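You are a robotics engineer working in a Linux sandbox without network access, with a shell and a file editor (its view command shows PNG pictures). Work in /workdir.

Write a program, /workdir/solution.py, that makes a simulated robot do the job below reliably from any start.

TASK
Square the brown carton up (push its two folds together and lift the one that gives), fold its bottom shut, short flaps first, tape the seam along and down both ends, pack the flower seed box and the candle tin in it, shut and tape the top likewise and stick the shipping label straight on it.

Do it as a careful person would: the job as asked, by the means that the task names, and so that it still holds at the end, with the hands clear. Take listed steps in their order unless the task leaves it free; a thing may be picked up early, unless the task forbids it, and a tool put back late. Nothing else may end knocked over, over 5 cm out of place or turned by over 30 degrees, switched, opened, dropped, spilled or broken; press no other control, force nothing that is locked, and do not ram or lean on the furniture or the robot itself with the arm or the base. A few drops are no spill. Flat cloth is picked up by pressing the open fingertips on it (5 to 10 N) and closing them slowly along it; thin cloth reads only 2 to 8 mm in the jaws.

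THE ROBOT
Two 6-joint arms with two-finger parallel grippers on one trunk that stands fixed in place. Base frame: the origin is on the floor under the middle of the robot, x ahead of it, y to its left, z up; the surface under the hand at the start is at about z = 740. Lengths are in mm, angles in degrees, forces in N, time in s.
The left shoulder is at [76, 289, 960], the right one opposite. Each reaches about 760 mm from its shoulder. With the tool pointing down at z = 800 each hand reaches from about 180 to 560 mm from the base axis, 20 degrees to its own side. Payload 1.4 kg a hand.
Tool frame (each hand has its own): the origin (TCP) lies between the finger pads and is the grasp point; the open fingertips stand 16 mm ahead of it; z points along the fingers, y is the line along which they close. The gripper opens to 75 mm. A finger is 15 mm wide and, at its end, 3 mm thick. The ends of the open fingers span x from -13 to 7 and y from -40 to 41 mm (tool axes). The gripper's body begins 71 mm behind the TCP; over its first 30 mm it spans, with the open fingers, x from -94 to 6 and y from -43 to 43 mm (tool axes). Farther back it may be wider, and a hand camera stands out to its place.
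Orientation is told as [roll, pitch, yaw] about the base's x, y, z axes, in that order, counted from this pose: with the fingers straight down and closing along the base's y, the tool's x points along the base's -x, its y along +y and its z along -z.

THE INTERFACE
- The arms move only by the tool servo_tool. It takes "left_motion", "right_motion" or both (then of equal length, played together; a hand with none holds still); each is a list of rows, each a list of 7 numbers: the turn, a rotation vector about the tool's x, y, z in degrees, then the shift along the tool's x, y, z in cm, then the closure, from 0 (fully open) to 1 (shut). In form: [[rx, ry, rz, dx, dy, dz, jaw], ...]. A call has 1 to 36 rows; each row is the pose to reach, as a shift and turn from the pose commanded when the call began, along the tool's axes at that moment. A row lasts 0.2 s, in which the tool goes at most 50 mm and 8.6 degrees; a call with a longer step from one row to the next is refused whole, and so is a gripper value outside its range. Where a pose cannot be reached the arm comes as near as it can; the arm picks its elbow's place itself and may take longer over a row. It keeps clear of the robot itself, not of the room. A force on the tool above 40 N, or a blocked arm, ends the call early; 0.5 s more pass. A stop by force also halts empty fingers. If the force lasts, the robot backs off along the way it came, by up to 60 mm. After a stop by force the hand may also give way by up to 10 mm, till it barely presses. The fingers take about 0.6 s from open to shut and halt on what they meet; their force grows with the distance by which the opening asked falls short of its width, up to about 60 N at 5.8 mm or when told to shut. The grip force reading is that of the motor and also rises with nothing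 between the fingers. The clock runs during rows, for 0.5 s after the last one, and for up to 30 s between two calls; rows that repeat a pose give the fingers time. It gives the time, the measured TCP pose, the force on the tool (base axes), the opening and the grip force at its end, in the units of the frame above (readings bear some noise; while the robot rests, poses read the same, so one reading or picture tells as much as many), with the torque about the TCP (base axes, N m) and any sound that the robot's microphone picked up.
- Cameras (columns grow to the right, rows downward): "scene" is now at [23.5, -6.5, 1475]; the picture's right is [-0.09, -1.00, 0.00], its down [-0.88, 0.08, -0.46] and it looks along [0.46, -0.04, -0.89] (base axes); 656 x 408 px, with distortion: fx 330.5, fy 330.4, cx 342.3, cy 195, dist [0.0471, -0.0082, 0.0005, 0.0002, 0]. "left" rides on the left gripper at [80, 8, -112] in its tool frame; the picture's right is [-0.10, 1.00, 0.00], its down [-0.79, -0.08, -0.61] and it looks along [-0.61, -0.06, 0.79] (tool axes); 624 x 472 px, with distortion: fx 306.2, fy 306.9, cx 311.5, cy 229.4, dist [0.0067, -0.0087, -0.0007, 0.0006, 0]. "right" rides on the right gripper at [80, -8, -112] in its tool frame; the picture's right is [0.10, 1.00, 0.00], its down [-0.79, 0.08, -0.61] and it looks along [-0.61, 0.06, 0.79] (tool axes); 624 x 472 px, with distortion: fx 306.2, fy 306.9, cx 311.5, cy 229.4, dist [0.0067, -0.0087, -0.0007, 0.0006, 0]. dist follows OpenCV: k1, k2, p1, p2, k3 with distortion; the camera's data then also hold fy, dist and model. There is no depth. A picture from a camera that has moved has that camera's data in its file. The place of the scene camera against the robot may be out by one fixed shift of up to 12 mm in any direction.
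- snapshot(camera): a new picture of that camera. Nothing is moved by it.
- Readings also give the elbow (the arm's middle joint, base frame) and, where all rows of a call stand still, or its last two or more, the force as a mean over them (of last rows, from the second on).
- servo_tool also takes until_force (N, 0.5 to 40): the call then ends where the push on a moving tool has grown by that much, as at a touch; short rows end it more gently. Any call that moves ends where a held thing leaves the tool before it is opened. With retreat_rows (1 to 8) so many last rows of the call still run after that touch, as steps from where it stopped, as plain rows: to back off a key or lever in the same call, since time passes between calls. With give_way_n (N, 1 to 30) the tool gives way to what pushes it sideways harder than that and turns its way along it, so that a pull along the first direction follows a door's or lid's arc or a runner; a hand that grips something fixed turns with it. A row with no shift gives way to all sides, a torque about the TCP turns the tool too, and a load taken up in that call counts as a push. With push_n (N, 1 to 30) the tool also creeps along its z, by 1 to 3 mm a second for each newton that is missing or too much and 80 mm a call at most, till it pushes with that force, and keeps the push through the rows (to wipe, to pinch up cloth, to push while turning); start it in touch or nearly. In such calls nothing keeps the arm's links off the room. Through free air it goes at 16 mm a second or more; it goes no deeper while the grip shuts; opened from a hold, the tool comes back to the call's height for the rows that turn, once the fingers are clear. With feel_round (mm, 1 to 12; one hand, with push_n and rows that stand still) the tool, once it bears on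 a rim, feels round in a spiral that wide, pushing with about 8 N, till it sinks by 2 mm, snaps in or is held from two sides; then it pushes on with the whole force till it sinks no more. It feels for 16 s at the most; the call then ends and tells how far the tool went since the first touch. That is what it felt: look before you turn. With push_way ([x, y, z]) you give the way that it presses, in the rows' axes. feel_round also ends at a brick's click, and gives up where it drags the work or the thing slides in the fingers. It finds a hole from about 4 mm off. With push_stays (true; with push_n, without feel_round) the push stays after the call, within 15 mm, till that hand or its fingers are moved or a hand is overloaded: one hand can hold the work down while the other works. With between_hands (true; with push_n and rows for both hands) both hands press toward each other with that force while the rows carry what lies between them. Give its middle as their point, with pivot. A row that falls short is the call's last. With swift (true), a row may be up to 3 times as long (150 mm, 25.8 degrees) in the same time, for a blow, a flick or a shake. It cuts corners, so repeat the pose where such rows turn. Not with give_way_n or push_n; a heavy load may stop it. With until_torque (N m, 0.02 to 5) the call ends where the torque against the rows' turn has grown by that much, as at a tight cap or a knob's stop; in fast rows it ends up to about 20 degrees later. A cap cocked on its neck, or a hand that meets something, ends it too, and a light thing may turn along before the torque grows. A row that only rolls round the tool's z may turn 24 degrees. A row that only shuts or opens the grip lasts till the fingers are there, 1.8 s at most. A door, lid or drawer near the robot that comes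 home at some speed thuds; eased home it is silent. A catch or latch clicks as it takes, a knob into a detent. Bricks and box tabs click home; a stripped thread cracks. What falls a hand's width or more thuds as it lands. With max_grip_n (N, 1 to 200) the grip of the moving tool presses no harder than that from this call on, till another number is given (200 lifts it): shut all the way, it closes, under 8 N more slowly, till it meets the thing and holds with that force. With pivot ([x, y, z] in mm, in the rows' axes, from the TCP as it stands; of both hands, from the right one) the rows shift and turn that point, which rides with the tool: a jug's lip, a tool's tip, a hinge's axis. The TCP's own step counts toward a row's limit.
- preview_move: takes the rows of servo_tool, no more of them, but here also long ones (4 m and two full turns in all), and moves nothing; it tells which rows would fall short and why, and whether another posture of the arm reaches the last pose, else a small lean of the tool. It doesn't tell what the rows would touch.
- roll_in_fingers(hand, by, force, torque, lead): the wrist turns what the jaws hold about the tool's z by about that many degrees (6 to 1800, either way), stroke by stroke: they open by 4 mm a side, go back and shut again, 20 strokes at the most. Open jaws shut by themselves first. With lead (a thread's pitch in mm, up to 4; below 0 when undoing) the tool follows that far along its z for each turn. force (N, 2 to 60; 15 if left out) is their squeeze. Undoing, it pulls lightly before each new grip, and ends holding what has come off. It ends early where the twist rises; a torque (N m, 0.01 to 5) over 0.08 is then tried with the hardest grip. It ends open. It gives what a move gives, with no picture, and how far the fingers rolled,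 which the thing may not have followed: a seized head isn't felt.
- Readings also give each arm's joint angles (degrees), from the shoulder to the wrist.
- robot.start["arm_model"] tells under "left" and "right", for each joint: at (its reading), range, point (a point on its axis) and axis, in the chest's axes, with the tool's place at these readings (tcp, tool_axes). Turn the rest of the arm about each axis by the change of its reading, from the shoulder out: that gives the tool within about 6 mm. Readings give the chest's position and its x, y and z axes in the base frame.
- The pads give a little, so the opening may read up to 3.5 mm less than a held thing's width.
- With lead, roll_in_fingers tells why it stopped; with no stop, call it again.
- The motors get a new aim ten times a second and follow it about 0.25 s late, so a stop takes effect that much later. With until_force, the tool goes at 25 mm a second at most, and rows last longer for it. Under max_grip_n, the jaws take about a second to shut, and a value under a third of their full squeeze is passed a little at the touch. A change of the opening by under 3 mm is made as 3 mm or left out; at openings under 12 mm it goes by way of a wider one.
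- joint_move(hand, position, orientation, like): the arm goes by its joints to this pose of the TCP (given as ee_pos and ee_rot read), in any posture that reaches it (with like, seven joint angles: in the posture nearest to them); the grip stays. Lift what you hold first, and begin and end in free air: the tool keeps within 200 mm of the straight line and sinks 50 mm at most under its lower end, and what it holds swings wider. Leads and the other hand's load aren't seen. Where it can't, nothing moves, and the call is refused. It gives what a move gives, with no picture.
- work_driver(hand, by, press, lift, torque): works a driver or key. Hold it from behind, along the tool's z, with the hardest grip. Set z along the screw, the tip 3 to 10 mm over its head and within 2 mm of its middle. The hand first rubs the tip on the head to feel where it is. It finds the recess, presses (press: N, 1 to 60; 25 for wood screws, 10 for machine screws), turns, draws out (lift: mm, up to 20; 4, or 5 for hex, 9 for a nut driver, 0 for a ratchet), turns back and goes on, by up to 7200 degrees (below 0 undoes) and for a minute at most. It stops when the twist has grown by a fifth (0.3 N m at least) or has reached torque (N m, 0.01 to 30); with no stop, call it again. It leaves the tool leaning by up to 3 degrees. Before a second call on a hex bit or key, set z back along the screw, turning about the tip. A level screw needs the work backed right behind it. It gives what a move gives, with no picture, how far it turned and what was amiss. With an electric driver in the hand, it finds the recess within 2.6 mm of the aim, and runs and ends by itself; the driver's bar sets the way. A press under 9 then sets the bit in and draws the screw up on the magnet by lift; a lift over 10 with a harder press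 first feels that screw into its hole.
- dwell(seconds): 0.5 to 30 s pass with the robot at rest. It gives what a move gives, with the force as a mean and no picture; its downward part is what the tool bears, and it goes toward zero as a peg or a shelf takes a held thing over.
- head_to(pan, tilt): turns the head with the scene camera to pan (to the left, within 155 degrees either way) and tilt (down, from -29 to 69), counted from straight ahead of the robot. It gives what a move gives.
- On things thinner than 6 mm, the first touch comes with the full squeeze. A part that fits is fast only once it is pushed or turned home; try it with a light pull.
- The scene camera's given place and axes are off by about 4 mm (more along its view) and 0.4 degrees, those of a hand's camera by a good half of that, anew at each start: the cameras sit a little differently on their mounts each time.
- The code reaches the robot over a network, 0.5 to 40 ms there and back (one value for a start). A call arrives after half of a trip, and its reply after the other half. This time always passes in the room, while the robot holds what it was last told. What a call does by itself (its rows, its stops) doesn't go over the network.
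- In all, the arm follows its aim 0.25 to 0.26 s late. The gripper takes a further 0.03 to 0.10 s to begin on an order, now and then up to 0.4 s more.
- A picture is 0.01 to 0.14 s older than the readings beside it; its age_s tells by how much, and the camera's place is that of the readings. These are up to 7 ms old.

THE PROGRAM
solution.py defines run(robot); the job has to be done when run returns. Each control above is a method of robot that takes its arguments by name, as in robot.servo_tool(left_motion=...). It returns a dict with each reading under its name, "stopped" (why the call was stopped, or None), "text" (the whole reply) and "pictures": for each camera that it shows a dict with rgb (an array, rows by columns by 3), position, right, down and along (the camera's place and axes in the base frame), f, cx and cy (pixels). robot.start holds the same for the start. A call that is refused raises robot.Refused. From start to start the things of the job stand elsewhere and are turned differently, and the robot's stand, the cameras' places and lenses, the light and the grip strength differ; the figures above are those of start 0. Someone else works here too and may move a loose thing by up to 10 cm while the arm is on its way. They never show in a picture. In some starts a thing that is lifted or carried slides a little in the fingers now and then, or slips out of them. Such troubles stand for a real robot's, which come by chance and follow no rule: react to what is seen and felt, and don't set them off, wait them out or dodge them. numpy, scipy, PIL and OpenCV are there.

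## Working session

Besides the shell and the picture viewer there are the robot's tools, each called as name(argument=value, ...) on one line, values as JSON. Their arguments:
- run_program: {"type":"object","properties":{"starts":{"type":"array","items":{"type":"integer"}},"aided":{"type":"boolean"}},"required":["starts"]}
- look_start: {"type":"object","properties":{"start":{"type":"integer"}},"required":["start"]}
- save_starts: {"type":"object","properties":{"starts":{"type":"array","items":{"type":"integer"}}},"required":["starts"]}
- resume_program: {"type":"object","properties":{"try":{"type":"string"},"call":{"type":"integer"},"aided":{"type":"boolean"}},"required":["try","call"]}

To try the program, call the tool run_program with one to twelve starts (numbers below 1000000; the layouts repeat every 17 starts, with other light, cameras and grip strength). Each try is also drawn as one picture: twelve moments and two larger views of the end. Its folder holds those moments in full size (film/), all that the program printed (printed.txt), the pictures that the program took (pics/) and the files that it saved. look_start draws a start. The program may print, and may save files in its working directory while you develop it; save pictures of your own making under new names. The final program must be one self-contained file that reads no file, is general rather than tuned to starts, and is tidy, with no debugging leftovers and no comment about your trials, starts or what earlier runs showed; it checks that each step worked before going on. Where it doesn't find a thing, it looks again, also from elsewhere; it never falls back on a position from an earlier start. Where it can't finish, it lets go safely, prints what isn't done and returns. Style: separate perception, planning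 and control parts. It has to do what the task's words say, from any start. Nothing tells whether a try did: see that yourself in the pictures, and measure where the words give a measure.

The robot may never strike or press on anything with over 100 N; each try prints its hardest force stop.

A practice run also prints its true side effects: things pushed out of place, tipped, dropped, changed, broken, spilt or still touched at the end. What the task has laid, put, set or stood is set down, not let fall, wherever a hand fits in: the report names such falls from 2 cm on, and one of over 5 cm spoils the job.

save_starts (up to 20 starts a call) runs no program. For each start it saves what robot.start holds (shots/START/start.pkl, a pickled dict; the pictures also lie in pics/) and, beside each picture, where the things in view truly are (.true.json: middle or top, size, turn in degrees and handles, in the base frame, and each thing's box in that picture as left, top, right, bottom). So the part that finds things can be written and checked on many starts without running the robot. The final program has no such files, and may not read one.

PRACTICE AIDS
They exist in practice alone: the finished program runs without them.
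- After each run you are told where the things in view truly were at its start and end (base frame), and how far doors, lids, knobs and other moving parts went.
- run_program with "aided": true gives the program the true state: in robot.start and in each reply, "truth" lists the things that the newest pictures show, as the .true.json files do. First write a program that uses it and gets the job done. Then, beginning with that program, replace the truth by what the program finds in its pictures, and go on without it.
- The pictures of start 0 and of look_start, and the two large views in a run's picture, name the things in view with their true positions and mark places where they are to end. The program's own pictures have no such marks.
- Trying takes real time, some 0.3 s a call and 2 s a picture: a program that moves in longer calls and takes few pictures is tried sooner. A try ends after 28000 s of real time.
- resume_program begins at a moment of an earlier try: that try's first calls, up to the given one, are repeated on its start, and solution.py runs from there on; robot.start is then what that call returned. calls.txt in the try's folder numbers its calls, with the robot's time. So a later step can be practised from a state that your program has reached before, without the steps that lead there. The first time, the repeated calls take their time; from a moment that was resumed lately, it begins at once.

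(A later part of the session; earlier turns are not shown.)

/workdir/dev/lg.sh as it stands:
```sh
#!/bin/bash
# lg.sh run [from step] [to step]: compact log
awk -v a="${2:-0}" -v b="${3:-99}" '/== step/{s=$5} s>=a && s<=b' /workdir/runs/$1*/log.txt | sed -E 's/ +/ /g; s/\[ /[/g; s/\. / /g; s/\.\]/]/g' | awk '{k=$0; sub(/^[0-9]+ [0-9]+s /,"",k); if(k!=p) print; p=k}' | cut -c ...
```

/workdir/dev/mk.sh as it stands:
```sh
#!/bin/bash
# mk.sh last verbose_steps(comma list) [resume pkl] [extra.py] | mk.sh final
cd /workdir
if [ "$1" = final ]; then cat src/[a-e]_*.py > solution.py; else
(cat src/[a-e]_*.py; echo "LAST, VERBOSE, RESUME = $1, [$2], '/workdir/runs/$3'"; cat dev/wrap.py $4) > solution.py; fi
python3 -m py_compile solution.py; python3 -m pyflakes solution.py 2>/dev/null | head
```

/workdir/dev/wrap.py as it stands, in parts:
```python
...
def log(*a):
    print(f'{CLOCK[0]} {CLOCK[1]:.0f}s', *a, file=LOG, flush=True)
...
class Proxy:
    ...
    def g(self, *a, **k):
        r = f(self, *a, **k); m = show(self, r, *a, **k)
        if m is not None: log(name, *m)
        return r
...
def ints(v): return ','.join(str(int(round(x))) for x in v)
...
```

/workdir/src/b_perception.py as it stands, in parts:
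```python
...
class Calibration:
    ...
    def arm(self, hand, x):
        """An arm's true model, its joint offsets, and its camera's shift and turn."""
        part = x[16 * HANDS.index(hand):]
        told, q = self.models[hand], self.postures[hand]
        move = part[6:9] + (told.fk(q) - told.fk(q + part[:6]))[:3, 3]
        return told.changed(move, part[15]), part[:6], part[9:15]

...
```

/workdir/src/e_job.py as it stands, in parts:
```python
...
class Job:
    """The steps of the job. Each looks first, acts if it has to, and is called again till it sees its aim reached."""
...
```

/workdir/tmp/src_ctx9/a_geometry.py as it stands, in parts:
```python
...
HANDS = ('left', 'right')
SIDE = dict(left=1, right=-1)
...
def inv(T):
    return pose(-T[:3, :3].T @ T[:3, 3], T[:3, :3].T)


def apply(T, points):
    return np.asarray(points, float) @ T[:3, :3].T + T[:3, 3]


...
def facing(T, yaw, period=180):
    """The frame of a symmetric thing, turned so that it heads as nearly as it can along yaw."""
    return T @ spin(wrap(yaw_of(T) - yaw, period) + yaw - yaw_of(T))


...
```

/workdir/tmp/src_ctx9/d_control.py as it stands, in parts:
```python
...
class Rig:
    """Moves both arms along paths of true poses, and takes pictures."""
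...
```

run_program(starts=[36,37,26,27,28,29,31,32,33], aided=true)

```text
start 36: the program ran to its end; ended at 985 s after 905 calls; force stops 0; side effects: none; picture: runs/077_start36/film.png
truly, at the start (base frame, mm): brown carton middle [465.0, -229.0, 742.0], turned -93.0 degrees; flower seed box middle [363.0, 52.0, 760.0], turned -86.0 degrees; brown carton inside top [421.0, -227.0, 818.0], turned -93.0 degrees; candle tin middle [465.0, 140.0, 761.0], turned -118.0 degrees; shipping label middle [617.0, 58.0, 815.0], turned -114.0 degrees; brown carton left bottom flap middle [382.0, -190.0, 748.0], turned to 0.0 degrees (shut 90.0, open 0.0); brown carton front bottom flap middle [377.0, -225.0, 742.0], turned to 0.0 degrees (shut 90.0, open 0.0); brown carton left wall middle [467.0, -194.0, 748.0], turned to 2.0 degrees (shut 90.0, open 0.0); spare tape roll middle [435.0, 255.0, 764.0], turned -90.0 degrees; brown carton back bottom flap middle [370.0, -375.0, 751.0], turned to 0.0 degrees (shut 90.0, open 0.0); brown carton left top flap middle [552.0, -198.0, 748.0], turned to 0.0 degrees (shut 90.0, open 0.0); brown carton front top flap middle [554.0, -233.0, 742.0], turned to 0.0 degrees (shut 90.0, open 0.0); brown carton back wall middle [459.0, -379.0, 751.0], turned to 178.0 degrees (shut 90.0, open 0.0); brown carton back top flap middle [548.0, -383.0, 751.0], turned to 0.0 degrees (shut 90.0, open 0.0); label feeder middle [641.0, 48.0, 777.0], turned -114.0 degrees; spare printer roll middle [655.0, 225.0, 780.0], turned -90.0 degrees
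truly, at the end (base frame, mm): brown carton middle [477.0, 110.0, 866.0], turned 135.0 degrees; flower seed box middle [343.0, 203.0, 760.0], turned -120.0 degrees; brown carton inside top [423.0, 56.0, 911.0], turned 135.0 degrees; shipping label middle [617.0, 58.0, 815.0], turned -114.0 degrees; brown carton right wall middle [341.0, 136.0, 866.0], turned to 87.7 degrees (shut 90.0, open 0.0); brown carton right bottom flap middle [367.0, 109.0, 913.0], turned to 90.0 degrees (shut 90.0, open 0.0); brown carton right top flap middle [341.0, 137.0, 782.0], turned to -0.0 degrees (shut 90.0, open 0.0); spare tape roll middle [435.0, 255.0, 764.0], turned -90.0 degrees; brown carton front bottom flap middle [450.0, 83.0, 917.0], turned to 90.2 degrees (shut 90.0, open 0.0); brown carton back bottom flap middle [391.0, 32.0, 917.0], turned to 90.3 degrees (shut 90.0, open 0.0); brown carton back wall middle [364.0, 5.0, 866.0], turned to 92.3 degrees (shut 90.0, open 0.0); brown carton front top flap middle [476.0, 109.0, 778.0], turned to 1.6 degrees (shut 90.0, open 0.0); brown carton back top flap middle [365.0, 5.0, 778.0], turned to 0.2 degrees (shut 90.0, open 0.0); brown carton left bottom flap middle [474.0, 7.0, 913.0], turned to 90.0 degrees (shut 90.0, open 0.0); green tape gun middle [531.0, -632.0, 769.0], turned 14.0 degrees; brown carton left wall middle [500.0, -21.0, 866.0], turned to 87.7 degrees (shut 90.0, open 0.0)
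truly, parts that move: brown carton left bottom flap turns from 90 (shut) to 0 (open) degrees: 0 at the start, 0 to 145.4 on the way, 90 at the end; brown carton front bottom flap turns from 90 (shut) to 0 (open) degrees: 0 at the start, -0.6 to 90.3 on the way, 90.2 at the end; brown carton left wall turns from 90 (shut) to 0 (open) degrees: 2 at the start, 2 to 135 on the way, 87.7 at the end; brown carton back bottom flap turns from 90 (shut) to 0 (open) degrees: 0 at the start, -14.2 to 90.3 on the way, 90.3 at the end; brown carton left top flap turns from 90 (shut) to 0 (open) degrees: 0 at the start, 0 to 5.6 on the way, 1.3 at the end; brown carton front top flap turns from 90 (shut) to 0 (open) degrees: 0 at the start, -1.4 to 4.8 on the way, 1.6 at the end; brown carton back wall turns from 90 (shut) to 0 (open) degrees: 178 at the start, 45 to 178 on the way, 92.3 at the end; brown carton back top flap turns from 90 (shut) to 0 (open) degrees: 0 at the start, -0.4 to 3.2 on the way, 0.2 at the end
[0:0] [1:6] [2:52] [3:52] [4:91] [5:91] [6:117] [7:162] [8:215] [9:241] [10:389] trouble: the tape does not come off the roll
trouble: the right hand is held up by something
trouble: the right hand is held up by something
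trouble: the right hand is held up by something
trouble: the right hand is held up by something
not done: tape the bottom

start 37: the program ran to its end; ended at 439 s after 308 calls; force stops 0; side effects: none; picture: runs/077_start37/film.png
truly, at the start (base frame, mm): brown carton middle [471.0, -235.0, 742.0], turned -85.0 degrees; flower seed box middle [350.0, -44.0, 760.0], turned -15.0 degrees; brown carton inside top [427.0, -239.0, 818.0], turned -85.0 degrees; candle tin middle [468.0, 21.0, 761.0], turned -20.0 degrees; shipping label middle [577.0, -19.0, 815.0], turned -89.0 degrees; brown carton left bottom flap middle [383.0, -208.0, 748.0], turned to 0.0 degrees (shut 90.0, open 0.0); brown carton front bottom flap middle [383.0, -243.0, 742.0], turned to 0.0 degrees (shut 90.0, open 0.0); spare tape roll middle [385.0, 305.0, 764.0], turned -90.0 degrees; brown carton left wall middle [468.0, -200.0, 748.0], turned to 2.0 degrees (shut 90.0, open 0.0); brown carton back bottom flap middle [396.0, -392.0, 751.0], turned to 0.0 degrees (shut 90.0, open 0.0); brown carton back wall middle [485.0, -384.0, 751.0], turned to 178.0 degrees (shut 90.0, open 0.0); brown carton left top flap middle [553.0, -192.0, 748.0], turned to 0.0 degrees (shut 90.0, open 0.0); brown carton front top flap middle [560.0, -227.0, 742.0], turned to 0.0 degrees (shut 90.0, open 0.0); brown carton back top flap middle [573.0, -376.0, 751.0], turned to 0.0 degrees (shut 90.0, open 0.0); spare printer roll middle [605.0, 275.0, 780.0], turned -90.0 degrees; label feeder middle [603.0, -19.0, 777.0], turned -89.0 degrees
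truly, at the end (base frame, mm): brown carton middle [319.0, -114.0, 742.0], turned -92.0 degrees; flower seed box middle [359.0, 199.0, 760.0], turned -120.0 degrees; brown carton inside top [274.0, -113.0, 818.0], turned -92.0 degrees; candle tin middle [486.0, 220.0, 761.0], turned 150.0 degrees; shipping label middle [577.0, -19.0, 815.0], turned -89.0 degrees; spare tape roll middle [385.0, 305.0, 764.0], turned -90.0 degrees; brown carton right bottom flap middle [231.0, -229.0, 818.0], turned to 0.0 degrees (shut 90.0, open 0.0); brown carton left bottom flap middle [237.0, -5.0, 819.0], turned to 0.7 degrees (shut 90.0, open 0.0); brown carton left wall middle [322.0, -7.0, 819.0], turned to 86.3 degrees (shut 90.0, open 0.0); brown carton right top flap middle [401.0, -233.0, 818.0], turned to -0.0 degrees (shut 90.0, open 0.0); green tape gun middle [496.0, -627.0, 769.0], turned 3.0 degrees; brown carton left top flap middle [407.0, -10.0, 819.0], turned to 1.3 degrees (shut 90.0, open 0.0); brown carton back bottom flap middle [230.0, -121.0, 897.0], turned to -2.2 degrees (shut 90.0, open 0.0); brown carton back wall middle [319.0, -124.0, 895.0], turned to 93.7 degrees (shut 90.0, open 0.0); spare tape roll middle [465.0, -805.0, 764.0], turned -90.0 degrees; spare printer roll middle [605.0, 275.0, 780.0], turned -90.0 degrees
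truly, parts that move: brown carton left bottom flap turns from 90 (shut) to 0 (open) degrees: 0 at the start, 0 to 0.7 on the way, 0.7 at the end; brown carton front bottom flap turns from 90 (shut) to 0 (open) degrees: 0 at the start, 0 to 0.1 on the way, 0 at the end; brown carton left wall turns from 90 (shut) to 0 (open) degrees: 2 at the start, 2 to 135 on the way, 86.3 at the end; brown carton back bottom flap turns from 90 (shut) to 0 (open) degrees: 0 at the start, -14.8 to 2.5 on the way, -2.2 at the end; brown carton back wall turns from 90 (shut) to 0 (open) degrees: 178 at the start, 45 to 178 on the way, 93.7 at the end; brown carton left top flap turns from 90 (shut) to 0 (open) degrees: 0 at the start, 0 to 1.4 on the way, 1.3 at the end; brown carton front top flap turns from 90 (shut) to 0 (open) degrees: 0 at the start, 0 to 4 on the way, 1.4 at the end; brown carton back top flap turns from 90 (shut) to 0 (open) degrees: 0 at the start, -0.7 to 5.3 on the way, -0.7 at the end
[0:0] [1:6] [2:51] [3:51] [4:88] [5:130] [6:156] [7:203] [8:252] trouble: the right arm has no free way
trouble: the right arm has no free way
trouble: the right arm has no free way
trouble: the right arm has no free way
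trouble: the right arm has no free way
not done: stand it bottom up

start 26: the program ran to its end; ended at 1266 s after 1217 calls; force stops 0; side effects: none; picture: runs/077_start26/film.png
truly, at the start (base frame, mm): flower seed box middle [461.0, -54.0, 760.0], turned 169.0 degrees; brown carton inside top [438.0, -253.0, 818.0], turned -89.0 degrees; candle tin middle [391.0, 61.0, 761.0], turned -118.0 degrees; shipping label middle [595.0, 63.0, 815.0], turned -113.0 degrees; brown carton left bottom flap middle [397.0, -219.0, 748.0], turned to 0.0 degrees (shut 90.0, open 0.0); brown carton front bottom flap middle [394.0, -254.0, 742.0], turned to 0.0 degrees (shut 90.0, open 0.0); brown carton left wall middle [482.0, -217.0, 748.0], turned to 2.0 degrees (shut 90.0, open 0.0); brown carton back bottom flap middle [396.0, -404.0, 751.0], turned to 0.0 degrees (shut 90.0, open 0.0); brown carton back wall middle [484.0, -402.0, 751.0], turned to 178.0 degrees (shut 90.0, open 0.0); brown carton left top flap middle [567.0, -216.0, 748.0], turned to 0.0 degrees (shut 90.0, open 0.0); brown carton front top flap middle [571.0, -251.0, 742.0], turned to 0.0 degrees (shut 90.0, open 0.0); spare tape roll middle [485.0, 255.0, 764.0], turned -90.0 degrees; brown carton back top flap middle [573.0, -401.0, 751.0], turned to 0.0 degrees (shut 90.0, open 0.0); label feeder middle [619.0, 53.0, 777.0], turned -113.0 degrees
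truly, at the end (base frame, mm): brown carton middle [442.0, -184.0, 792.0], turned -167.0 degrees; shipping label middle [420.0, -78.0, 845.0], turned -78.0 degrees; spare tape roll middle [485.0, 255.0, 764.0], turned -90.0 degrees; green tape gun middle [544.0, -583.0, 769.0], turned 6.0 degrees; brown carton back wall middle [408.0, -34.0, 792.0], turned to 90.1 degrees (shut 90.0, open 0.0)
truly, parts that move: brown carton left bottom flap turns from 90 (shut) to 0 (open) degrees: 0 at the start, 0 to 149.8 on the way, 89.7 at the end; brown carton front bottom flap turns from 90 (shut) to 0 (open) degrees: 0 at the start, -0.7 to 90.4 on the way, 90.1 at the end; brown carton left wall turns from 90 (shut) to 0 (open) degrees: 2 at the start, 2 to 135 on the way, 89.9 at the end; brown carton back bottom flap turns from 90 (shut) to 0 (open) degrees: 0 at the start, -11.5 to 90.3 on the way, 90 at the end; brown carton back wall turns from 90 (shut) to 0 (open) degrees: 178 at the start, 45 to 178 on the way, 90.1 at the end; brown carton left top flap turns from 90 (shut) to 0 (open) degrees: 0 at the start, 0 to 147.9 on the way, 90 at the end; brown carton front top flap turns from 90 (shut) to 0 (open) degrees: 0 at the start, -1.4 to 90.3 on the way, 90.2 at the end; brown carton back top flap turns from 90 (shut) to 0 (open) degrees: 0 at the start, -6.7 to 90.3 on the way, 90.3 at the end
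[0:0] [1:6] [2:51] [3:51] trouble: stopped in row 6 (left hand): the held thing left the tool
[4:118] [5:153] [6:179] [7:224] [8:275] [9:299] [10:441] [11:621] [12:687] [13:733] trouble: stopped in row 5 (left hand): the held thing left the tool
[14:802] [15:944] [16:1112] end [1217, 1265.7]

start 27: the program ran to its end; ended at 1261 s after 1167 calls; force stops 0; side effects: none; picture: runs/077_start27/film.png
truly, at the start (base frame, mm): flower seed box middle [255.0, 47.0, 760.0], turned 131.0 degrees; brown carton inside top [291.0, -179.0, 818.0], turned -99.0 degrees; candle tin middle [417.0, 144.0, 761.0], turned 163.0 degrees; shipping label middle [525.0, 116.0, 815.0], turned -76.0 degrees; spare tape roll middle [335.0, 355.0, 764.0], turned -90.0 degrees; brown carton left bottom flap middle [257.0, -138.0, 748.0], turned to 0.0 degrees (shut 90.0, open 0.0); brown carton left wall middle [341.0, -152.0, 748.0], turned to 2.0 degrees (shut 90.0, open 0.0); brown carton front bottom flap middle [248.0, -172.0, 742.0], turned to 0.0 degrees (shut 90.0, open 0.0); brown carton left top flap middle [425.0, -165.0, 748.0], turned to 0.0 degrees (shut 90.0, open 0.0); brown carton front top flap middle [423.0, -200.0, 742.0], turned to 0.0 degrees (shut 90.0, open 0.0); brown carton back bottom flap middle [224.0, -320.0, 751.0], turned to 0.0 degrees (shut 90.0, open 0.0); brown carton back wall middle [312.0, -334.0, 751.0], turned to 178.0 degrees (shut 90.0, open 0.0); spare printer roll middle [555.0, 325.0, 780.0], turned -90.0 degrees; brown carton back top flap middle [399.0, -348.0, 751.0], turned to 0.0 degrees (shut 90.0, open 0.0); label feeder middle [550.0, 122.0, 777.0], turned -76.0 degrees
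truly, at the end (base frame, mm): brown carton middle [441.0, -180.0, 792.0], turned -166.0 degrees; flower seed box middle [425.0, -154.0, 766.0], turned 9.0 degrees; candle tin middle [400.0, -62.0, 765.0], turned 167.0 degrees; shipping label middle [525.0, 116.0, 815.0], turned -76.0 degrees; brown carton back top flap middle [402.0, -36.0, 881.0], turned to 6.6 degrees (shut 90.0, open 0.0); brown carton right top flap middle [349.0, -122.0, 839.0], turned to 90.1 degrees (shut 90.0, open 0.0); brown carton back wall middle [401.0, -31.0, 793.0], turned to 91.5 degrees (shut 90.0, open 0.0); brown carton front top flap middle [439.0, -173.0, 880.0], turned to 11.5 degrees (shut 90.0, open 0.0); brown carton left top flap middle [492.0, -89.0, 839.0], turned to 90.8 degrees (shut 90.0, open 0.0); brown carton right wall middle [312.0, -132.0, 793.0], turned to 88.5 degrees (shut 90.0, open 0.0); brown carton back bottom flap middle [410.0, -68.0, 742.0], turned to 89.9 degrees (shut 90.0, open 0.0); brown carton left wall middle [529.0, -79.0, 793.0], turned to 88.5 degrees (shut 90.0, open 0.0); brown carton front bottom flap middle [432.0, -143.0, 742.0], turned to 89.9 degrees (shut 90.0, open 0.0); brown carton left bottom flap middle [492.0, -89.0, 746.0], turned to 89.7 degrees (shut 90.0, open 0.0); spare tape roll middle [335.0, 355.0, 764.0], turned -90.0 degrees; label feeder middle [550.0, 122.0, 777.0], turned -76.0 degrees
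truly, parts that move: brown carton left bottom flap turns from 90 (shut) to 0 (open) degrees: 0 at the start, 0 to 141.7 on the way, 89.7 at the end; brown carton left wall turns from 90 (shut) to 0 (open) degrees: 2 at the start, 2 to 135 on the way, 88.5 at the end; brown carton front bottom flap turns from 90 (shut) to 0 (open) degrees: 0 at the start, -1.9 to 90.3 on the way, 89.9 at the end; brown carton left top flap turns from 90 (shut) to 0 (open) degrees: 0 at the start, 0 to 149.5 on the way, 90.8 at the end; brown carton front top flap turns from 90 (shut) to 0 (open) degrees: 0 at the start, -0.5 to 33 on the way, 11.5 at the end; brown carton back bottom flap turns from 90 (shut) to 0 (open) degrees: 0 at the start, -13.8 to 90.3 on the way, 89.9 at the end; brown carton back wall turns from 90 (shut) to 0 (open) degrees: 178 at the start, 45 to 178 on the way, 91.5 at the end; brown carton back top flap turns from 90 (shut) to 0 (open) degrees: 0 at the start, -7.4 to 29.2 on the way, 6.6 at the end
[0:0] [1:6] [2:53] [3:53] [4:87] [5:128] [6:154] [7:201] [8:250] [9:276] [10:440] trouble: the right hand is held up by something
trouble: the right hand is held up by something
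trouble: the right hand is held up by something
trouble: the right hand is held up by something
trouble: stopped in row 7 (right hand): the held thing left the tool
[11:703] [12:769] [13:813] [14:855] trouble: the flap is not between the fingers
trouble: the flap is not between the fingers
not done: fold the top shut

start 28: the program ran to its end; ended at 1289 s after 1237 calls; force stops 0; side effects: none; picture: runs/077_start28/film.png
truly, at the start (base frame, mm): brown carton middle [413.0, -253.0, 742.0], turned -72.0 degrees; flower seed box middle [419.0, -30.0, 760.0], turned -161.0 degrees; brown carton inside top [371.0, -267.0, 818.0], turned -72.0 degrees; candle tin middle [368.0, 119.0, 761.0], turned -63.0 degrees; shipping label middle [528.0, 145.0, 815.0], turned -112.0 degrees; brown carton left bottom flap middle [321.0, -247.0, 748.0], turned to 0.0 degrees (shut 90.0, open 0.0); brown carton front bottom flap middle [329.0, -281.0, 742.0], turned to 0.0 degrees (shut 90.0, open 0.0); brown carton left wall middle [402.0, -220.0, 748.0], turned to 2.0 degrees (shut 90.0, open 0.0); brown carton left top flap middle [482.0, -193.0, 748.0], turned to 0.0 degrees (shut 90.0, open 0.0); brown carton front top flap middle [497.0, -225.0, 742.0], turned to 0.0 degrees (shut 90.0, open 0.0); brown carton back bottom flap middle [376.0, -424.0, 751.0], turned to 0.0 degrees (shut 90.0, open 0.0); label feeder middle [552.0, 136.0, 777.0], turned -112.0 degrees; brown carton back wall middle [460.0, -395.0, 751.0], turned to 178.0 degrees (shut 90.0, open 0.0); spare tape roll middle [435.0, 305.0, 764.0], turned -90.0 degrees; brown carton back top flap middle [545.0, -367.0, 751.0], turned to 0.0 degrees (shut 90.0, open 0.0); spare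 printer roll middle [655.0, 275.0, 780.0], turned -90.0 degrees
truly, at the end (base frame, mm): brown carton middle [444.0, -183.0, 792.0], turned -167.0 degrees; shipping label middle [421.0, -82.0, 845.0], turned -78.0 degrees; spare tape roll middle [435.0, 305.0, 764.0], turned -90.0 degrees; brown carton back wall middle [406.0, -34.0, 792.0], turned to 91.7 degrees (shut 90.0, open 0.0); label feeder middle [552.0, 136.0, 777.0], turned -112.0 degrees; brown carton right wall middle [316.0, -133.0, 792.0], turned to 88.3 degrees (shut 90.0, open 0.0); brown carton right top flap middle [353.0, -124.0, 839.0], turned to 90.0 degrees (shut 90.0, open 0.0); brown carton back top flap middle [414.0, -71.0, 843.0], turned to 90.3 degrees (shut 90.0, open 0.0)
truly, parts that move: brown carton left bottom flap turns from 90 (shut) to 0 (open) degrees: 0 at the start, 0 to 154 on the way, 89.7 at the end; brown carton front bottom flap turns from 90 (shut) to 0 (open) degrees: 0 at the start, -0.6 to 90.4 on the way, 90 at the end; brown carton left wall turns from 90 (shut) to 0 (open) degrees: 2 at the start, 2 to 135 on the way, 88.3 at the end; brown carton left top flap turns from 90 (shut) to 0 (open) degrees: 0 at the start, 0 to 147.7 on the way, 90 at the end; brown carton front top flap turns from 90 (shut) to 0 (open) degrees: 0 at the start, -2.4 to 90.3 on the way, 90.2 at the end; brown carton back bottom flap turns from 90 (shut) to 0 (open) degrees: 0 at the start, -12.7 to 90.3 on the way, 90 at the end; brown carton back wall turns from 90 (shut) to 0 (open) degrees: 178 at the start, 45 to 178 on the way, 91.7 at the end; brown carton back top flap turns from 90 (shut) to 0 (open) degrees: 0 at the start, -0.5 to 90.3 on the way, 90.3 at the end
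[0:0] [1:6] [2:51] [3:51] [4:95] [5:138] [6:162] [7:207] [8:254] [9:274] [10:466] [11:646] [12:716] [13:758] [14:800] [15:970] [16:1134] end [1237, 1288.6]

start 29: the program ran to its end; ended at 1202 s after 1157 calls; force stops 0; side effects: none; picture: runs/077_start29/film.png
truly, at the start (base frame, mm): brown carton middle [445.0, -132.0, 742.0], turned -78.0 degrees; flower seed box middle [276.0, 130.0, 760.0], turned 114.0 degrees; brown carton inside top [402.0, -142.0, 818.0], turned -78.0 degrees; candle tin middle [300.0, 231.0, 761.0], turned -129.0 degrees; shipping label middle [593.0, 70.0, 815.0], turned -86.0 degrees; brown carton left bottom flap middle [355.0, -116.0, 748.0], turned to 0.0 degrees (shut 90.0, open 0.0); brown carton front bottom flap middle [359.0, -151.0, 742.0], turned to 0.0 degrees (shut 90.0, open 0.0); brown carton left wall middle [438.0, -98.0, 748.0], turned to 2.0 degrees (shut 90.0, open 0.0); brown carton back bottom flap middle [390.0, -298.0, 751.0], turned to 0.0 degrees (shut 90.0, open 0.0); brown carton left top flap middle [521.0, -80.0, 748.0], turned to 0.0 degrees (shut 90.0, open 0.0); brown carton front top flap middle [532.0, -114.0, 742.0], turned to 0.0 degrees (shut 90.0, open 0.0); brown carton back wall middle [477.0, -279.0, 751.0], turned to 178.0 degrees (shut 90.0, open 0.0); spare tape roll middle [385.0, 355.0, 764.0], turned -90.0 degrees; brown carton back top flap middle [564.0, -260.0, 751.0], turned to 0.0 degrees (shut 90.0, open 0.0); label feeder middle [619.0, 72.0, 777.0], turned -86.0 degrees; spare printer roll middle [605.0, 325.0, 780.0], turned -90.0 degrees
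truly, at the end (base frame, mm): brown carton middle [439.0, -183.0, 792.0], turned -167.0 degrees; shipping label middle [413.0, -75.0, 845.0], turned -76.0 degrees; spare tape roll middle [385.0, 355.0, 764.0], turned -90.0 degrees; green tape gun middle [480.0, -532.0, 769.0], turned 14.0 degrees; spare tape roll middle [465.0, -755.0, 764.0], turned -90.0 degrees; brown carton back wall middle [397.0, -35.0, 792.0], turned to 92.6 degrees (shut 90.0, open 0.0); brown carton right wall middle [309.0, -134.0, 792.0], turned to 87.4 degrees (shut 90.0, open 0.0); brown carton right top flap middle [346.0, -124.0, 839.0], turned to 90.0 degrees (shut 90.0, open 0.0); brown carton back top flap middle [406.0, -72.0, 843.0], turned to 90.3 degrees (shut 90.0, open 0.0)
truly, parts that move: brown carton left bottom flap turns from 90 (shut) to 0 (open) degrees: 0 at the start, 0 to 144.9 on the way, 89.7 at the end; brown carton front bottom flap turns from 90 (shut) to 0 (open) degrees: 0 at the start, -0.6 to 90.3 on the way, 90 at the end; brown carton left wall turns from 90 (shut) to 0 (open) degrees: 2 at the start, 2 to 135 on the way, 87.4 at the end; brown carton back bottom flap turns from 90 (shut) to 0 (open) degrees: 0 at the start, -13.5 to 90.3 on the way, 90 at the end; brown carton left top flap turns from 90 (shut) to 0 (open) degrees: 0 at the start, 0 to 149.9 on the way, 91.1 at the end; brown carton front top flap turns from 90 (shut) to 0 (open) degrees: 0 at the start, -0.4 to 90.4 on the way, 90.3 at the end; brown carton back wall turns from 90 (shut) to 0 (open) degrees: 178 at the start, 45 to 178 on the way, 92.6 at the end; brown carton back top flap turns from 90 (shut) to 0 (open) degrees: 0 at the start, -2.7 to 90.3 on the way, 90.3 at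 the end
[0:0] [1:6] [2:52] [3:52] [4:89] [5:89] [6:137] [7:182] [8:235] [9:261] [10:413] [11:589] [12:653] [13:695] [14:733] [15:895] [16:1060] end [1157, 1202.5]

start 31: the program ran to its end; ended at 308 s after 250 calls; force stops 0; side effects: none; picture: runs/077_start31/film.png
truly, at the start (base frame, mm): flower seed box middle [502.0, 65.0, 760.0], turned -51.0 degrees; brown carton inside top [506.0, -318.0, 818.0], turned -115.0 degrees; candle tin middle [425.0, -84.0, 761.0], turned -43.0 degrees; shipping label middle [657.0, 19.0, 815.0], turned -95.0 degrees; brown carton front bottom flap middle [466.0, -300.0, 742.0], turned to 0.0 degrees (shut 90.0, open 0.0); brown carton left bottom flap middle [484.0, -270.0, 748.0], turned to 0.0 degrees (shut 90.0, open 0.0); brown carton back bottom flap middle [404.0, -436.0, 751.0], turned to 0.0 degrees (shut 90.0, open 0.0); brown carton right bottom flap middle [393.0, -470.0, 744.0], turned to -0.0 degrees (shut 90.0, open 0.0); brown carton left wall middle [561.0, -305.0, 748.0], turned to 2.0 degrees (shut 90.0, open 0.0); brown carton back wall middle [484.0, -473.0, 751.0], turned to 178.0 degrees (shut 90.0, open 0.0); spare tape roll middle [485.0, 255.0, 764.0], turned -90.0 degrees; brown carton left top flap middle [639.0, -340.0, 748.0], turned to 0.0 degrees (shut 90.0, open 0.0); brown carton front top flap middle [628.0, -374.0, 742.0], turned to 0.0 degrees (shut 90.0, open 0.0); brown carton back top flap middle [565.0, -510.0, 751.0], turned to 0.0 degrees (shut 90.0, open 0.0)
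truly, at the end (base frame, mm): brown carton middle [542.0, -341.0, 742.0], turned -112.0 degrees; flower seed box middle [389.0, 207.0, 760.0], turned 21.0 degrees; brown carton inside top [500.0, -325.0, 819.0], turned -112.0 degrees; candle tin middle [550.0, 160.0, 761.0], turned -159.0 degrees; shipping label middle [657.0, 19.0, 815.0], turned -95.0 degrees; brown carton right bottom flap middle [393.0, -481.0, 744.0], turned to -0.0 degrees (shut 90.0, open 0.0); brown carton back bottom flap middle [403.0, -447.0, 751.0], turned to 0.0 degrees (shut 90.0, open 0.0); spare tape roll middle [485.0, 255.0, 764.0], turned -90.0 degrees; brown carton back wall middle [485.0, -480.0, 751.0], turned to 178.0 degrees (shut 90.0, open 0.0); brown carton front bottom flap middle [459.0, -308.0, 742.0], turned to -0.0 degrees (shut 90.0, open 0.0); brown carton back top flap middle [567.0, -514.0, 751.0], turned to 0.5 degrees (shut 90.0, open 0.0); brown carton left bottom flap middle [476.0, -277.0, 748.0], turned to 0.4 degrees (shut 90.0, open 0.0)
truly, parts that move: brown carton front bottom flap turns from 90 (shut) to 0 (open) degrees: 0 at the start, -0.1 to 0 on the way, -0 at the end; brown carton left bottom flap turns from 90 (shut) to 0 (open) degrees: 0 at the start, 0 to 0.4 on the way, 0.4 at the end; brown carton back bottom flap turns from 90 (shut) to 0 (open) degrees: 0 at the start, 0 to 0 on the way, 0 at the end; brown carton right bottom flap turns from 90 (shut) to 0 (open) degrees: -0 at the start, -0 to -0 on the way, -0 at the end; brown carton left wall turns from 90 (shut) to 0 (open) degrees: 2 at the start, 2 to 2 on the way, 2 at the end; brown carton back wall turns from 90 (shut) to 0 (open) degrees: 178 at the start, 178 to 178 on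 the way, 178 at the end; brown carton left top flap turns from 90 (shut) to 0 (open) degrees: 0 at the start, 0 to 0 on the way, 0 at the end; brown carton front top flap turns from 90 (shut) to 0 (open) degrees: 0 at the start, 0 to 0 on the way, 0 at the end
[0:0] [1:6] [2:52] [3:52] [4:95] [5:140] trouble: the left hand is held up by something
trouble: the left hand is held up by something
trouble: the left hand is held up by something
trouble: the left hand is held up by something
trouble: the left hand is held up by something
not done: bring the carton within reach

start 32: the program ran to its end; ended at 1177 s after 1071 calls; force stops 0; side effects: none; picture: runs/077_start32/film.png
truly, at the start (base frame, mm): brown carton middle [369.0, -47.0, 742.0], turned -66.0 degrees; flower seed box middle [374.0, 279.0, 760.0], turned -20.0 degrees; brown carton inside top [329.0, -65.0, 818.0], turned -66.0 degrees; candle tin middle [447.0, 159.0, 761.0], turned -176.0 degrees; shipping label middle [537.0, 191.0, 815.0], turned -100.0 degrees; brown carton left bottom flap middle [277.0, -50.0, 748.0], turned to 0.0 degrees (shut 90.0, open 0.0); brown carton front bottom flap middle [288.0, -84.0, 742.0], turned to 0.0 degrees (shut 90.0, open 0.0); brown carton left wall middle [355.0, -15.0, 748.0], turned to 2.0 degrees (shut 90.0, open 0.0); brown carton back bottom flap middle [350.0, -220.0, 751.0], turned to 0.0 degrees (shut 90.0, open 0.0); brown carton left top flap middle [432.0, 20.0, 748.0], turned to 0.0 degrees (shut 90.0, open 0.0); brown carton back wall middle [431.0, -183.0, 751.0], turned to 178.0 degrees (shut 90.0, open 0.0); brown carton front top flap middle [450.0, -10.0, 742.0], turned to 0.0 degrees (shut 90.0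, open 0.0); label feeder middle [563.0, 186.0, 777.0], turned -100.0 degrees; spare tape roll middle [385.0, 405.0, 764.0], turned -90.0 degrees; brown carton back top flap middle [512.0, -147.0, 751.0], turned to 0.0 degrees (shut 90.0, open 0.0); spare printer roll middle [605.0, 375.0, 780.0], turned -90.0 degrees
truly, at the end (base frame, mm): brown carton middle [434.0, -178.0, 792.0], turned -167.0 degrees; flower seed box middle [421.0, -151.0, 767.0], turned -169.0 degrees; candle tin middle [393.0, -90.0, 767.0], turned -111.0 degrees; shipping label middle [537.0, 191.0, 815.0], turned -100.0 degrees; brown carton back top flap middle [394.0, -33.0, 881.0], turned to 6.0 degrees (shut 90.0, open 0.0); brown carton right top flap middle [342.0, -120.0, 839.0], turned to 90.0 degrees (shut 90.0, open 0.0); brown carton back wall middle [393.0, -29.0, 793.0], turned to 91.9 degrees (shut 90.0, open 0.0); brown carton front top flap middle [432.0, -171.0, 881.0], turned to 9.7 degrees (shut 90.0, open 0.0); brown carton left top flap middle [486.0, -88.0, 839.0], turned to 90.6 degrees (shut 90.0, open 0.0); brown carton right wall middle [305.0, -130.0, 792.0], turned to 88.1 degrees (shut 90.0, open 0.0); brown carton back bottom flap middle [402.0, -67.0, 742.0], turned to 89.9 degrees (shut 90.0, open 0.0); brown carton left wall middle [522.0, -77.0, 792.0], turned to 88.1 degrees (shut 90.0, open 0.0); brown carton left bottom flap middle [486.0, -87.0, 746.0], turned to 89.7 degrees (shut 90.0, open 0.0); brown carton front bottom flap middle [425.0, -141.0, 742.0], turned to 89.9 degrees (shut 90.0, open 0.0); spare tape roll middle [385.0, 405.0, 764.0], turned -90.0 degrees; label feeder middle [563.0, 186.0, 777.0], turned -100.0 degrees
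truly, parts that move: brown carton left bottom flap turns from 90 (shut) to 0 (open) degrees: 0 at the start, 0 to 142.1 on the way, 89.7 at the end; brown carton front bottom flap turns from 90 (shut) to 0 (open) degrees: 0 at the start, -1.5 to 90.3 on the way, 89.9 at the end; brown carton left wall turns from 90 (shut) to 0 (open) degrees: 2 at the start, 2 to 135 on the way, 88.1 at the end; brown carton back bottom flap turns from 90 (shut) to 0 (open) degrees: 0 at the start, -11.7 to 90.3 on the way, 89.9 at the end; brown carton left top flap turns from 90 (shut) to 0 (open) degrees: 0 at the start, 0 to 149.2 on the way, 90.6 at the end; brown carton back wall turns from 90 (shut) to 0 (open) degrees: 178 at the start, 45 to 178 on the way, 91.9 at the end; brown carton front top flap turns from 90 (shut) to 0 (open) degrees: 0 at the start, -0.7 to 37.9 on the way, 9.7 at the end; brown carton back top flap turns from 90 (shut) to 0 (open) degrees: 0 at the start, -0.9 to 28.1 on the way, 6 at the end
[0:0] [1:6] [2:51] [3:51] [4:51] [5:95] [6:145] [7:191] [8:244] [9:264] [10:434] [11:606] [12:676] [13:724] [14:762] trouble: the flap is not between the fingers
trouble: the flap is not between the fingers
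not done: fold the top shut

start 33: the program ran to its end; ended at 1259 s after 1226 calls; force stops 0; side effects: none; picture: runs/077_start33/film.png
truly, at the start (base frame, mm): brown carton middle [395.0, -209.0, 742.0], turned -89.0 degrees; flower seed box middle [259.0, -55.0, 760.0], turned -117.0 degrees; brown carton inside top [351.0, -210.0, 818.0], turned -89.0 degrees; candle tin middle [320.0, 46.0, 761.0], turned 178.0 degrees; shipping label middle [542.0, 20.0, 815.0], turned -58.0 degrees; brown carton front bottom flap middle [306.0, -211.0, 742.0], turned to 0.0 degrees (shut 90.0, open 0.0); brown carton left bottom flap middle [310.0, -175.0, 748.0], turned to 0.0 degrees (shut 90.0, open 0.0); brown carton left wall middle [395.0, -174.0, 748.0], turned to 2.0 degrees (shut 90.0, open 0.0); brown carton back bottom flap middle [309.0, -360.0, 751.0], turned to 0.0 degrees (shut 90.0, open 0.0); brown carton back wall middle [397.0, -359.0, 751.0], turned to 178.0 degrees (shut 90.0, open 0.0); brown carton front top flap middle [484.0, -208.0, 742.0], turned to 0.0 degrees (shut 90.0, open 0.0); brown carton left top flap middle [480.0, -173.0, 748.0], turned to 0.0 degrees (shut 90.0, open 0.0); brown carton back top flap middle [486.0, -358.0, 751.0], turned to 0.0 degrees (shut 90.0, open 0.0); spare tape roll middle [335.0, 255.0, 764.0], turned -90.0 degrees; leaflet middle [642.0, -290.0, 873.0], turned -96.0 degrees; label feeder middle [564.0, 34.0, 777.0], turned -58.0 degrees
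truly, at the end (base frame, mm): brown carton middle [461.0, -50.0, 792.0], turned -87.0 degrees; flower seed box middle [435.0, -56.0, 767.0], turned -88.0 degrees; candle tin middle [368.0, -69.0, 766.0], turned -78.0 degrees; shipping label middle [494.0, 30.0, 797.0], turned -66.0 degrees; brown carton left top flap middle [382.0, 18.0, 838.0], turned to 91.8 degrees (shut 90.0, open 0.0); brown carton right top flap middle [387.0, -130.0, 842.0], turned to 86.1 degrees (shut 90.0, open 0.0); brown carton back top flap middle [311.0, -62.0, 881.0], turned to 4.5 degrees (shut 90.0, open 0.0); brown carton front top flap middle [450.0, -51.0, 879.0], turned to 17.9 degrees (shut 90.0, open 0.0); brown carton right wall middle [390.0, -168.0, 792.0], turned to 88.0 degrees (shut 90.0, open 0.0); brown carton left wall middle [379.0, 56.0, 792.0], turned to 88.0 degrees (shut 90.0, open 0.0); brown carton back wall middle [308.0, -62.0, 793.0], turned to 92.0 degrees (shut 90.0, open 0.0); brown carton left bottom flap middle [382.0, 18.0, 746.0], turned to 89.7 degrees (shut 90.0, open 0.0); brown carton right bottom flap middle [387.0, -130.0, 746.0], turned to 89.7 degrees (shut 90.0, open 0.0); brown carton back bottom flap middle [346.0, -60.0, 742.0], turned to 89.9 degrees (shut 90.0, open 0.0); brown carton front bottom flap middle [423.0, -52.0, 742.0], turned to 90.0 degrees (shut 90.0, open 0.0); label feeder middle [564.0, 34.0, 777.0], turned -58.0 degrees
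truly, parts that move: brown carton front bottom flap turns from 90 (shut) to 0 (open) degrees: 0 at the start, -1.5 to 90.3 on the way, 90 at the end; brown carton left bottom flap turns from 90 (shut) to 0 (open) degrees: 0 at the start, -0.1 to 149.1 on the way, 89.7 at the end; brown carton left wall turns from 90 (shut) to 0 (open) degrees: 2 at the start, 2 to 135 on the way, 88 at the end; brown carton back bottom flap turns from 90 (shut) to 0 (open) degrees: 0 at the start, -12.9 to 90.3 on the way, 89.9 at the end; brown carton back wall turns from 90 (shut) to 0 (open) degrees: 178 at the start, 45 to 178 on the way, 92 at the end; brown carton front top flap turns from 90 (shut) to 0 (open) degrees: 0 at the start, -0.3 to 38.9 on the way, 17.9 at the end; brown carton left top flap turns from 90 (shut) to 0 (open) degrees: 0 at the start, -0.5 to 150.9 on the way, 91.8 at the end; brown carton back top flap turns from 90 (shut) to 0 (open) degrees: 0 at the start, -0.5 to 19.5 on the way, 4.5 at the end
[0:0] [1:6] [2:53] [3:53] [4:90] [5:128] [6:154] [7:199] [8:250] [9:272] [10:456] [11:620] [12:690] [13:734] [14:778] not done: fold the top shut
```

```bash
cd /workdir; for s in 27 32 33; do echo "--- $s"; dev/lg.sh 077_start$s 14 14 | grep -v refit | cut -c1-130 | head -24; done; echo --- 28;  dev/lg.sh 077_start28 14 14 | grep -v refit | cut -c1-130 | head -24
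```

```text
--- 27
855 924s == step 14 fold the top shut
855 924s find carton [390.3 -77.7 -90.2] [91 2 2 2] q0.81
862 936s pic FB=90 LB=90 RB=90 w=89 c[468, -74, 792] y-90 t90
904 956s insist 5 [-1 3 -1] [-2 -2 -1]
922 966s insist 5 [3 4 -6] [2 -2 -7]
932 996s pic LT=87 RT=89 w=88 c[467, -74, 792] y-90 t90
932 996s find carton [390 -77.8 -90.3] [92 88 3 -1] q0.87
941 1008s pic FB=90 LT=87 w=88 c[467, -74, 792] y-90 t90
945 1013s grip right 3.2
954 1026s pic RT=89 w=88 c[442, -184, 792] y-166 t90
954 1026s find carton [419.6 -112.6 12.6] [92 84 -3 2] q0.88
961 1037s pic BB=90 FB=90 LB=90 LT=87 RT=89 w=88 c[442, -184, 792] y-166 t90
979 1045s insist 8 [2 -5 -4] [-1 4 0]
995 1053s insist 19 [2 -7 -6] [-0 7 -3]
1004 1064s pic BT=13 FT=15 RT=88 w=88 c[445, -182, 792] y-165 t90
1004 1064s find carton [420.5 -111.1 14.2] [92 42 11 16] q0.86
1007 1072s pic BT=13 FB=90 FT=15 LB=90 LT=87 RT=88 w=88 c[445, -182, 792] y-165 t90
1011 1078s grip right 0.0
1011 1078s !! trouble: the flap is not between the fingers
1018 1087s pic BT=13 w=88 c[470, -158, 792] y-168 t90
1018 1087s find carton [450.5 -86.2 10.9] [93 44 11 16] q0.86
1023 1096s pic BT=13 FB=90 FT=15 LB=90 LT=87 RT=88 w=88 c[470, -158, 792] y-168 t90
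1027 1102s grip right 0.6
1027 1102s !! trouble: the flap is not between the fingers
--- 32
762 841s == step 14 fold the top shut
762 841s find carton [378.8 -62.6 -90.8] [92 3 3 0] q0.82
769 853s pic FB=90 LB=90 RB=90 w=88 c[455, -60, 792] y-91 t90
795 865s insist 5 [0 -5 -5] [0 5 -2]
833 885s insist 6 [0 2 -8] [2 -3 -7]
843 915s pic LT=90 RT=88 w=88 c[454, -59, 792] y-90 t90
843 915s find carton [378.2 -62.7 -90.5] [92 88 3 -1] q0.86
852 926s pic FB=90 LT=90 RT=88 w=88 c[454, -59, 792] y-90 t90
856 932s grip right 3.0
865 945s pic RT=88 w=88 c[439, -183, 792] y-166 t90
865 945s find carton [418 -112 12.9] [93 86 -5 3] q0.88
872 956s pic BB=90 FB=90 LB=90 LT=90 RT=88 w=88 c[439, -183, 792] y-166 t90
890 964s insist 7 [2 -5 -5] [0 5 -3]
898 968s insist 7 [3 -5 -8] [1 7 -5]
906 972s insist 19 [3 -6 -5] [0 5 -4]
915 983s pic BT=13 FT=18 RT=88 w=88 c[439, -184, 792] y-166 t90
915 983s find carton [417.1 -112.9 12.8] [94 52 10 21] q0.85
920 992s pic BT=13 FB=90 FT=18 LB=90 LT=90 RT=88 w=88 c[439, -184, 792] y-166 t90
924 998s grip right 0.0
924 998s !! trouble: the flap is not between the fingers
931 1007s pic BT=12 w=88 c[467, -164, 792] y-170 t90
931 1007s find carton [450.3 -90.2 9.8] [94 38 10 40] q0.80
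934 1016s pic BT=12 FB=90 FT=18 LB=90 LT=90 RT=88 w=88 c[467, -164, 792] y-170 t90
938 1021s grip right 0.0
--- 33
778 882s == step 14 fold the top shut
778 882s find carton [385.5 -73.5 -90 ] [92 2 3 0] q0.74
785 893s pic BB=90 FB=90 LB=90 RB=90 w=88 c[463, -73, 792] y-91 t90
811 905s insist 5 [0 -4 -3] [-1 5 -3]
829 915s insist 6 [-1 2 -2] [-3 -2 1]
845 924s insist 7 [0 3 -6] [2 -2 -7]
855 955s pic LT=92 RT=86 w=88 c[462, -74, 792] y-91 t90
855 955s find carton [385.1 -74.7 -90.2] [91 88 3 -2] q0.82
860 965s pic BB=90 FB=90 LT=92 RT=86 w=88 c[462, -74, 792] y-91 t90
864 970s grip right 3.1
873 984s pic RT=86 w=88 c[432, -183, 792] y-167 t90
873 984s find carton [410.8 -110.9 13 ] [94 85 -4 3] q0.82
880 995s pic BB=90 FB=90 LB=90 LT=92 RT=86 w=88 c[432, -183, 792] y-167 t90
898 1003s insist 8 [2 -5 -4] [-0 4 -1]
914 1011s insist 18 [2 -8 -5] [1 5 -2]
923 1023s pic BT=8 FT=18 RT=86 w=88 c[436, -187, 792] y-165 t90
923 1023s find carton [411.5 -115.5 14.7] [94 58 3 21] q0.77
926 1032s pic BB=90 BT=8 FB=90 FT=18 LB=90 LT=92 RT=86 w=88 c[436, -187, 792] y-165 t90
930 1037s grip right 3.1
939 1051s pic BT=5 LT=92 RT=86 w=88 c[461, -66, 792] y-90 t90
939 1051s find carton [384.3 -67.8 -89.8] [92 15 21 1] q0.82
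946 1061s pic BB=90 BT=5 FB=90 FT=18 LT=92 RB=90 RT=86 w=88 c[461, -66, 792] y-90 t90
990 1084s insist 13 [1 -2 -5] [0 3 -8]
998 1088s insist 23 [-2 2 1] [-2 2 -7]
--- 28
800 888s == step 14 fold the top shut
800 888s find carton [374.8 -64.4 -90.3] [92 2 4 2] q0.80
807 900s pic BB=90 FB=90 LB=90 RB=90 w=88 c[453, -64, 792] y-90 t90
867 932s insist 7 [2 3 -6] [2 -3 -7]
877 962s pic LT=90 RT=87 w=88 c[452, -65, 792] y-91 t90
877 962s find carton [373.6 -65.4 -90.7] [92 87 3 -0] q0.87
882 972s pic BB=90 FB=90 LT=90 RT=87 w=88 c[452, -65, 792] y-91 t90
886 978s grip right 3.1
895 991s pic RT=87 w=88 c[444, -183, 792] y-167 t90
895 991s find carton [421.3 -110.2 12.5] [93 87 -5 3] q0.87
902 1002s pic BB=90 FB=90 LB=90 LT=90 RT=87 w=88 c[444, -183, 792] y-167 t90
936 1018s insist 12 [2 -6 -3] [-1 7 -1]
944 1022s insist 7 [1 -6 -3] [-1 5 -2]
960 1032s insist 5 [-2 -0 -3] [1 -2 -4]
970 1049s pic BT=51 w=88 c[444, -183, 792] y-167 t90
970 1049s find carton [421 -109 12.7] [93 87 49 54] q0.92
```

```bash
cd /workdir && cat > dev/x_fold.py <<'E'
_play = Rig.play
def play(g, paths, *a, **k):
    r = _play(g, paths, *a, **k)
    j = JOB[0]
    if j and len(paths) == 2 and j.flaps[0]:
        t = g.robot.snapshot(camera='scene')
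        F = inv(facing(j.carton.frame, 0))
        log('PAD', *[(h[0], ints(apply(F @ g.arm[h].pose, (1.5, SIDE[h] * g.arm[h].width / 2, 15.5)) - (0, 0, 102.7)), 'goal', ints(apply(F @ g.arm[h].goal, (1.5, SIDE[h] * g.arm[h].width / 2, 15.5)) - (0, 0, 102.7)), 'ff', ints(g.arm[h].push), 'F', ints(g.robot.forces[h])) for h in HANDS])
    return r
Rig.play = play
JOB = [None]
def attempt(self, step):
    JOB[0] = self
    for _ in range(3):
        if step(): return True
Job.attempt = attempt
E
dev/mk.sh 15 "" 077_start32/state14.pkl dev/x_fold.py
```

```text
(no output)
```

resume_program(try="077_start32", call=762, aided=true)

```text
start 32: the program ran to its end; ended at 970 s after 146 calls; force stops 0; side effects: none; picture: runs/078_start32/film.png
truly, at the start (base frame, mm): brown carton middle [369.0, -47.0, 742.0], turned -66.0 degrees; flower seed box middle [374.0, 279.0, 760.0], turned -20.0 degrees; brown carton inside top [329.0, -65.0, 818.0], turned -66.0 degrees; candle tin middle [447.0, 159.0, 761.0], turned -176.0 degrees; shipping label middle [537.0, 191.0, 815.0], turned -100.0 degrees; brown carton left bottom flap middle [277.0, -50.0, 748.0], turned to 0.0 degrees (shut 90.0, open 0.0); brown carton front bottom flap middle [288.0, -84.0, 742.0], turned to 0.0 degrees (shut 90.0, open 0.0); brown carton left wall middle [355.0, -15.0, 748.0], turned to 2.0 degrees (shut 90.0, open 0.0); brown carton back bottom flap middle [350.0, -220.0, 751.0], turned to 0.0 degrees (shut 90.0, open 0.0); brown carton left top flap middle [432.0, 20.0, 748.0], turned to 0.0 degrees (shut 90.0, open 0.0); brown carton back wall middle [431.0, -183.0, 751.0], turned to 178.0 degrees (shut 90.0, open 0.0); brown carton front top flap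 middle [450.0, -10.0, 742.0], turned to 0.0 degrees (shut 90.0, open 0.0); label feeder middle [563.0, 186.0, 777.0], turned -100.0 degrees; spare tape roll middle [385.0, 405.0, 764.0], turned -90.0 degrees; brown carton back top flap middle [512.0, -147.0, 751.0], turned to 0.0 degrees (shut 90.0, open 0.0); spare printer roll middle [605.0, 375.0, 780.0], turned -90.0 degrees
truly, at the end (base frame, mm): brown carton middle [436.0, -181.0, 792.0], turned -167.0 degrees; flower seed box middle [423.0, -155.0, 767.0], turned -171.0 degrees; brown carton inside top [419.0, -107.0, 748.0], turned -167.0 degrees; candle tin middle [396.0, -92.0, 766.0], turned -111.0 degrees; shipping label middle [537.0, 191.0, 815.0], turned -100.0 degrees; brown carton back top flap middle [403.0, -62.0, 867.0], turned to 50.5 degrees (shut 90.0, open 0.0); brown carton front top flap middle [429.0, -152.0, 866.0], turned to 52.3 degrees (shut 90.0, open 0.0); brown carton right top flap middle [344.0, -123.0, 840.0], turned to 88.5 degrees (shut 90.0, open 0.0); brown carton back wall middle [396.0, -33.0, 792.0], turned to 91.9 degrees (shut 90.0, open 0.0); brown carton left top flap middle [488.0, -91.0, 840.0], turned to 88.5 degrees (shut 90.0, open 0.0); brown carton right wall middle [308.0, -133.0, 792.0], turned to 88.1 degrees (shut 90.0, open 0.0); brown carton back bottom flap middle [405.0, -70.0, 742.0], turned to 90.0 degrees (shut 90.0, open 0.0); brown carton front bottom flap middle [428.0, -144.0, 742.0], turned to 90.0 degrees (shut 90.0, open 0.0); brown carton left wall middle [525.0, -81.0, 792.0], turned to 88.1 degrees (shut 90.0, open 0.0); brown carton left bottom flap middle [488.0, -91.0, 745.0], turned to 89.7 degrees (shut 90.0, open 0.0); leaflet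 middle [709.0, -204.0, 873.0], turned -88.0 degrees
truly, parts that move: brown carton left bottom flap turns from 90 (shut) to 0 (open) degrees: 0 at the start, 0 to 142.1 on the way, 89.7 at the end; brown carton front bottom flap turns from 90 (shut) to 0 (open) degrees: 0 at the start, -1.5 to 90.3 on the way, 90 at the end; brown carton left wall turns from 90 (shut) to 0 (open) degrees: 2 at the start, 2 to 135 on the way, 88.1 at the end; brown carton back bottom flap turns from 90 (shut) to 0 (open) degrees: 0 at the start, -11.7 to 90.3 on the way, 90 at the end; brown carton left top flap turns from 90 (shut) to 0 (open) degrees: 0 at the start, 0 to 144.1 on the way, 88.5 at the end; brown carton back wall turns from 90 (shut) to 0 (open) degrees: 178 at the start, 45 to 178 on the way, 91.9 at the end; brown carton front top flap turns from 90 (shut) to 0 (open) degrees: 0 at the start, -0.7 to 90.3 on the way, 52.3 at the end; brown carton back top flap turns from 90 (shut) to 0 (open) degrees: 0 at the start, -0.8 to 87.5 on the way, 50.5 at the end
[14:762] not done: fold the top shut
```

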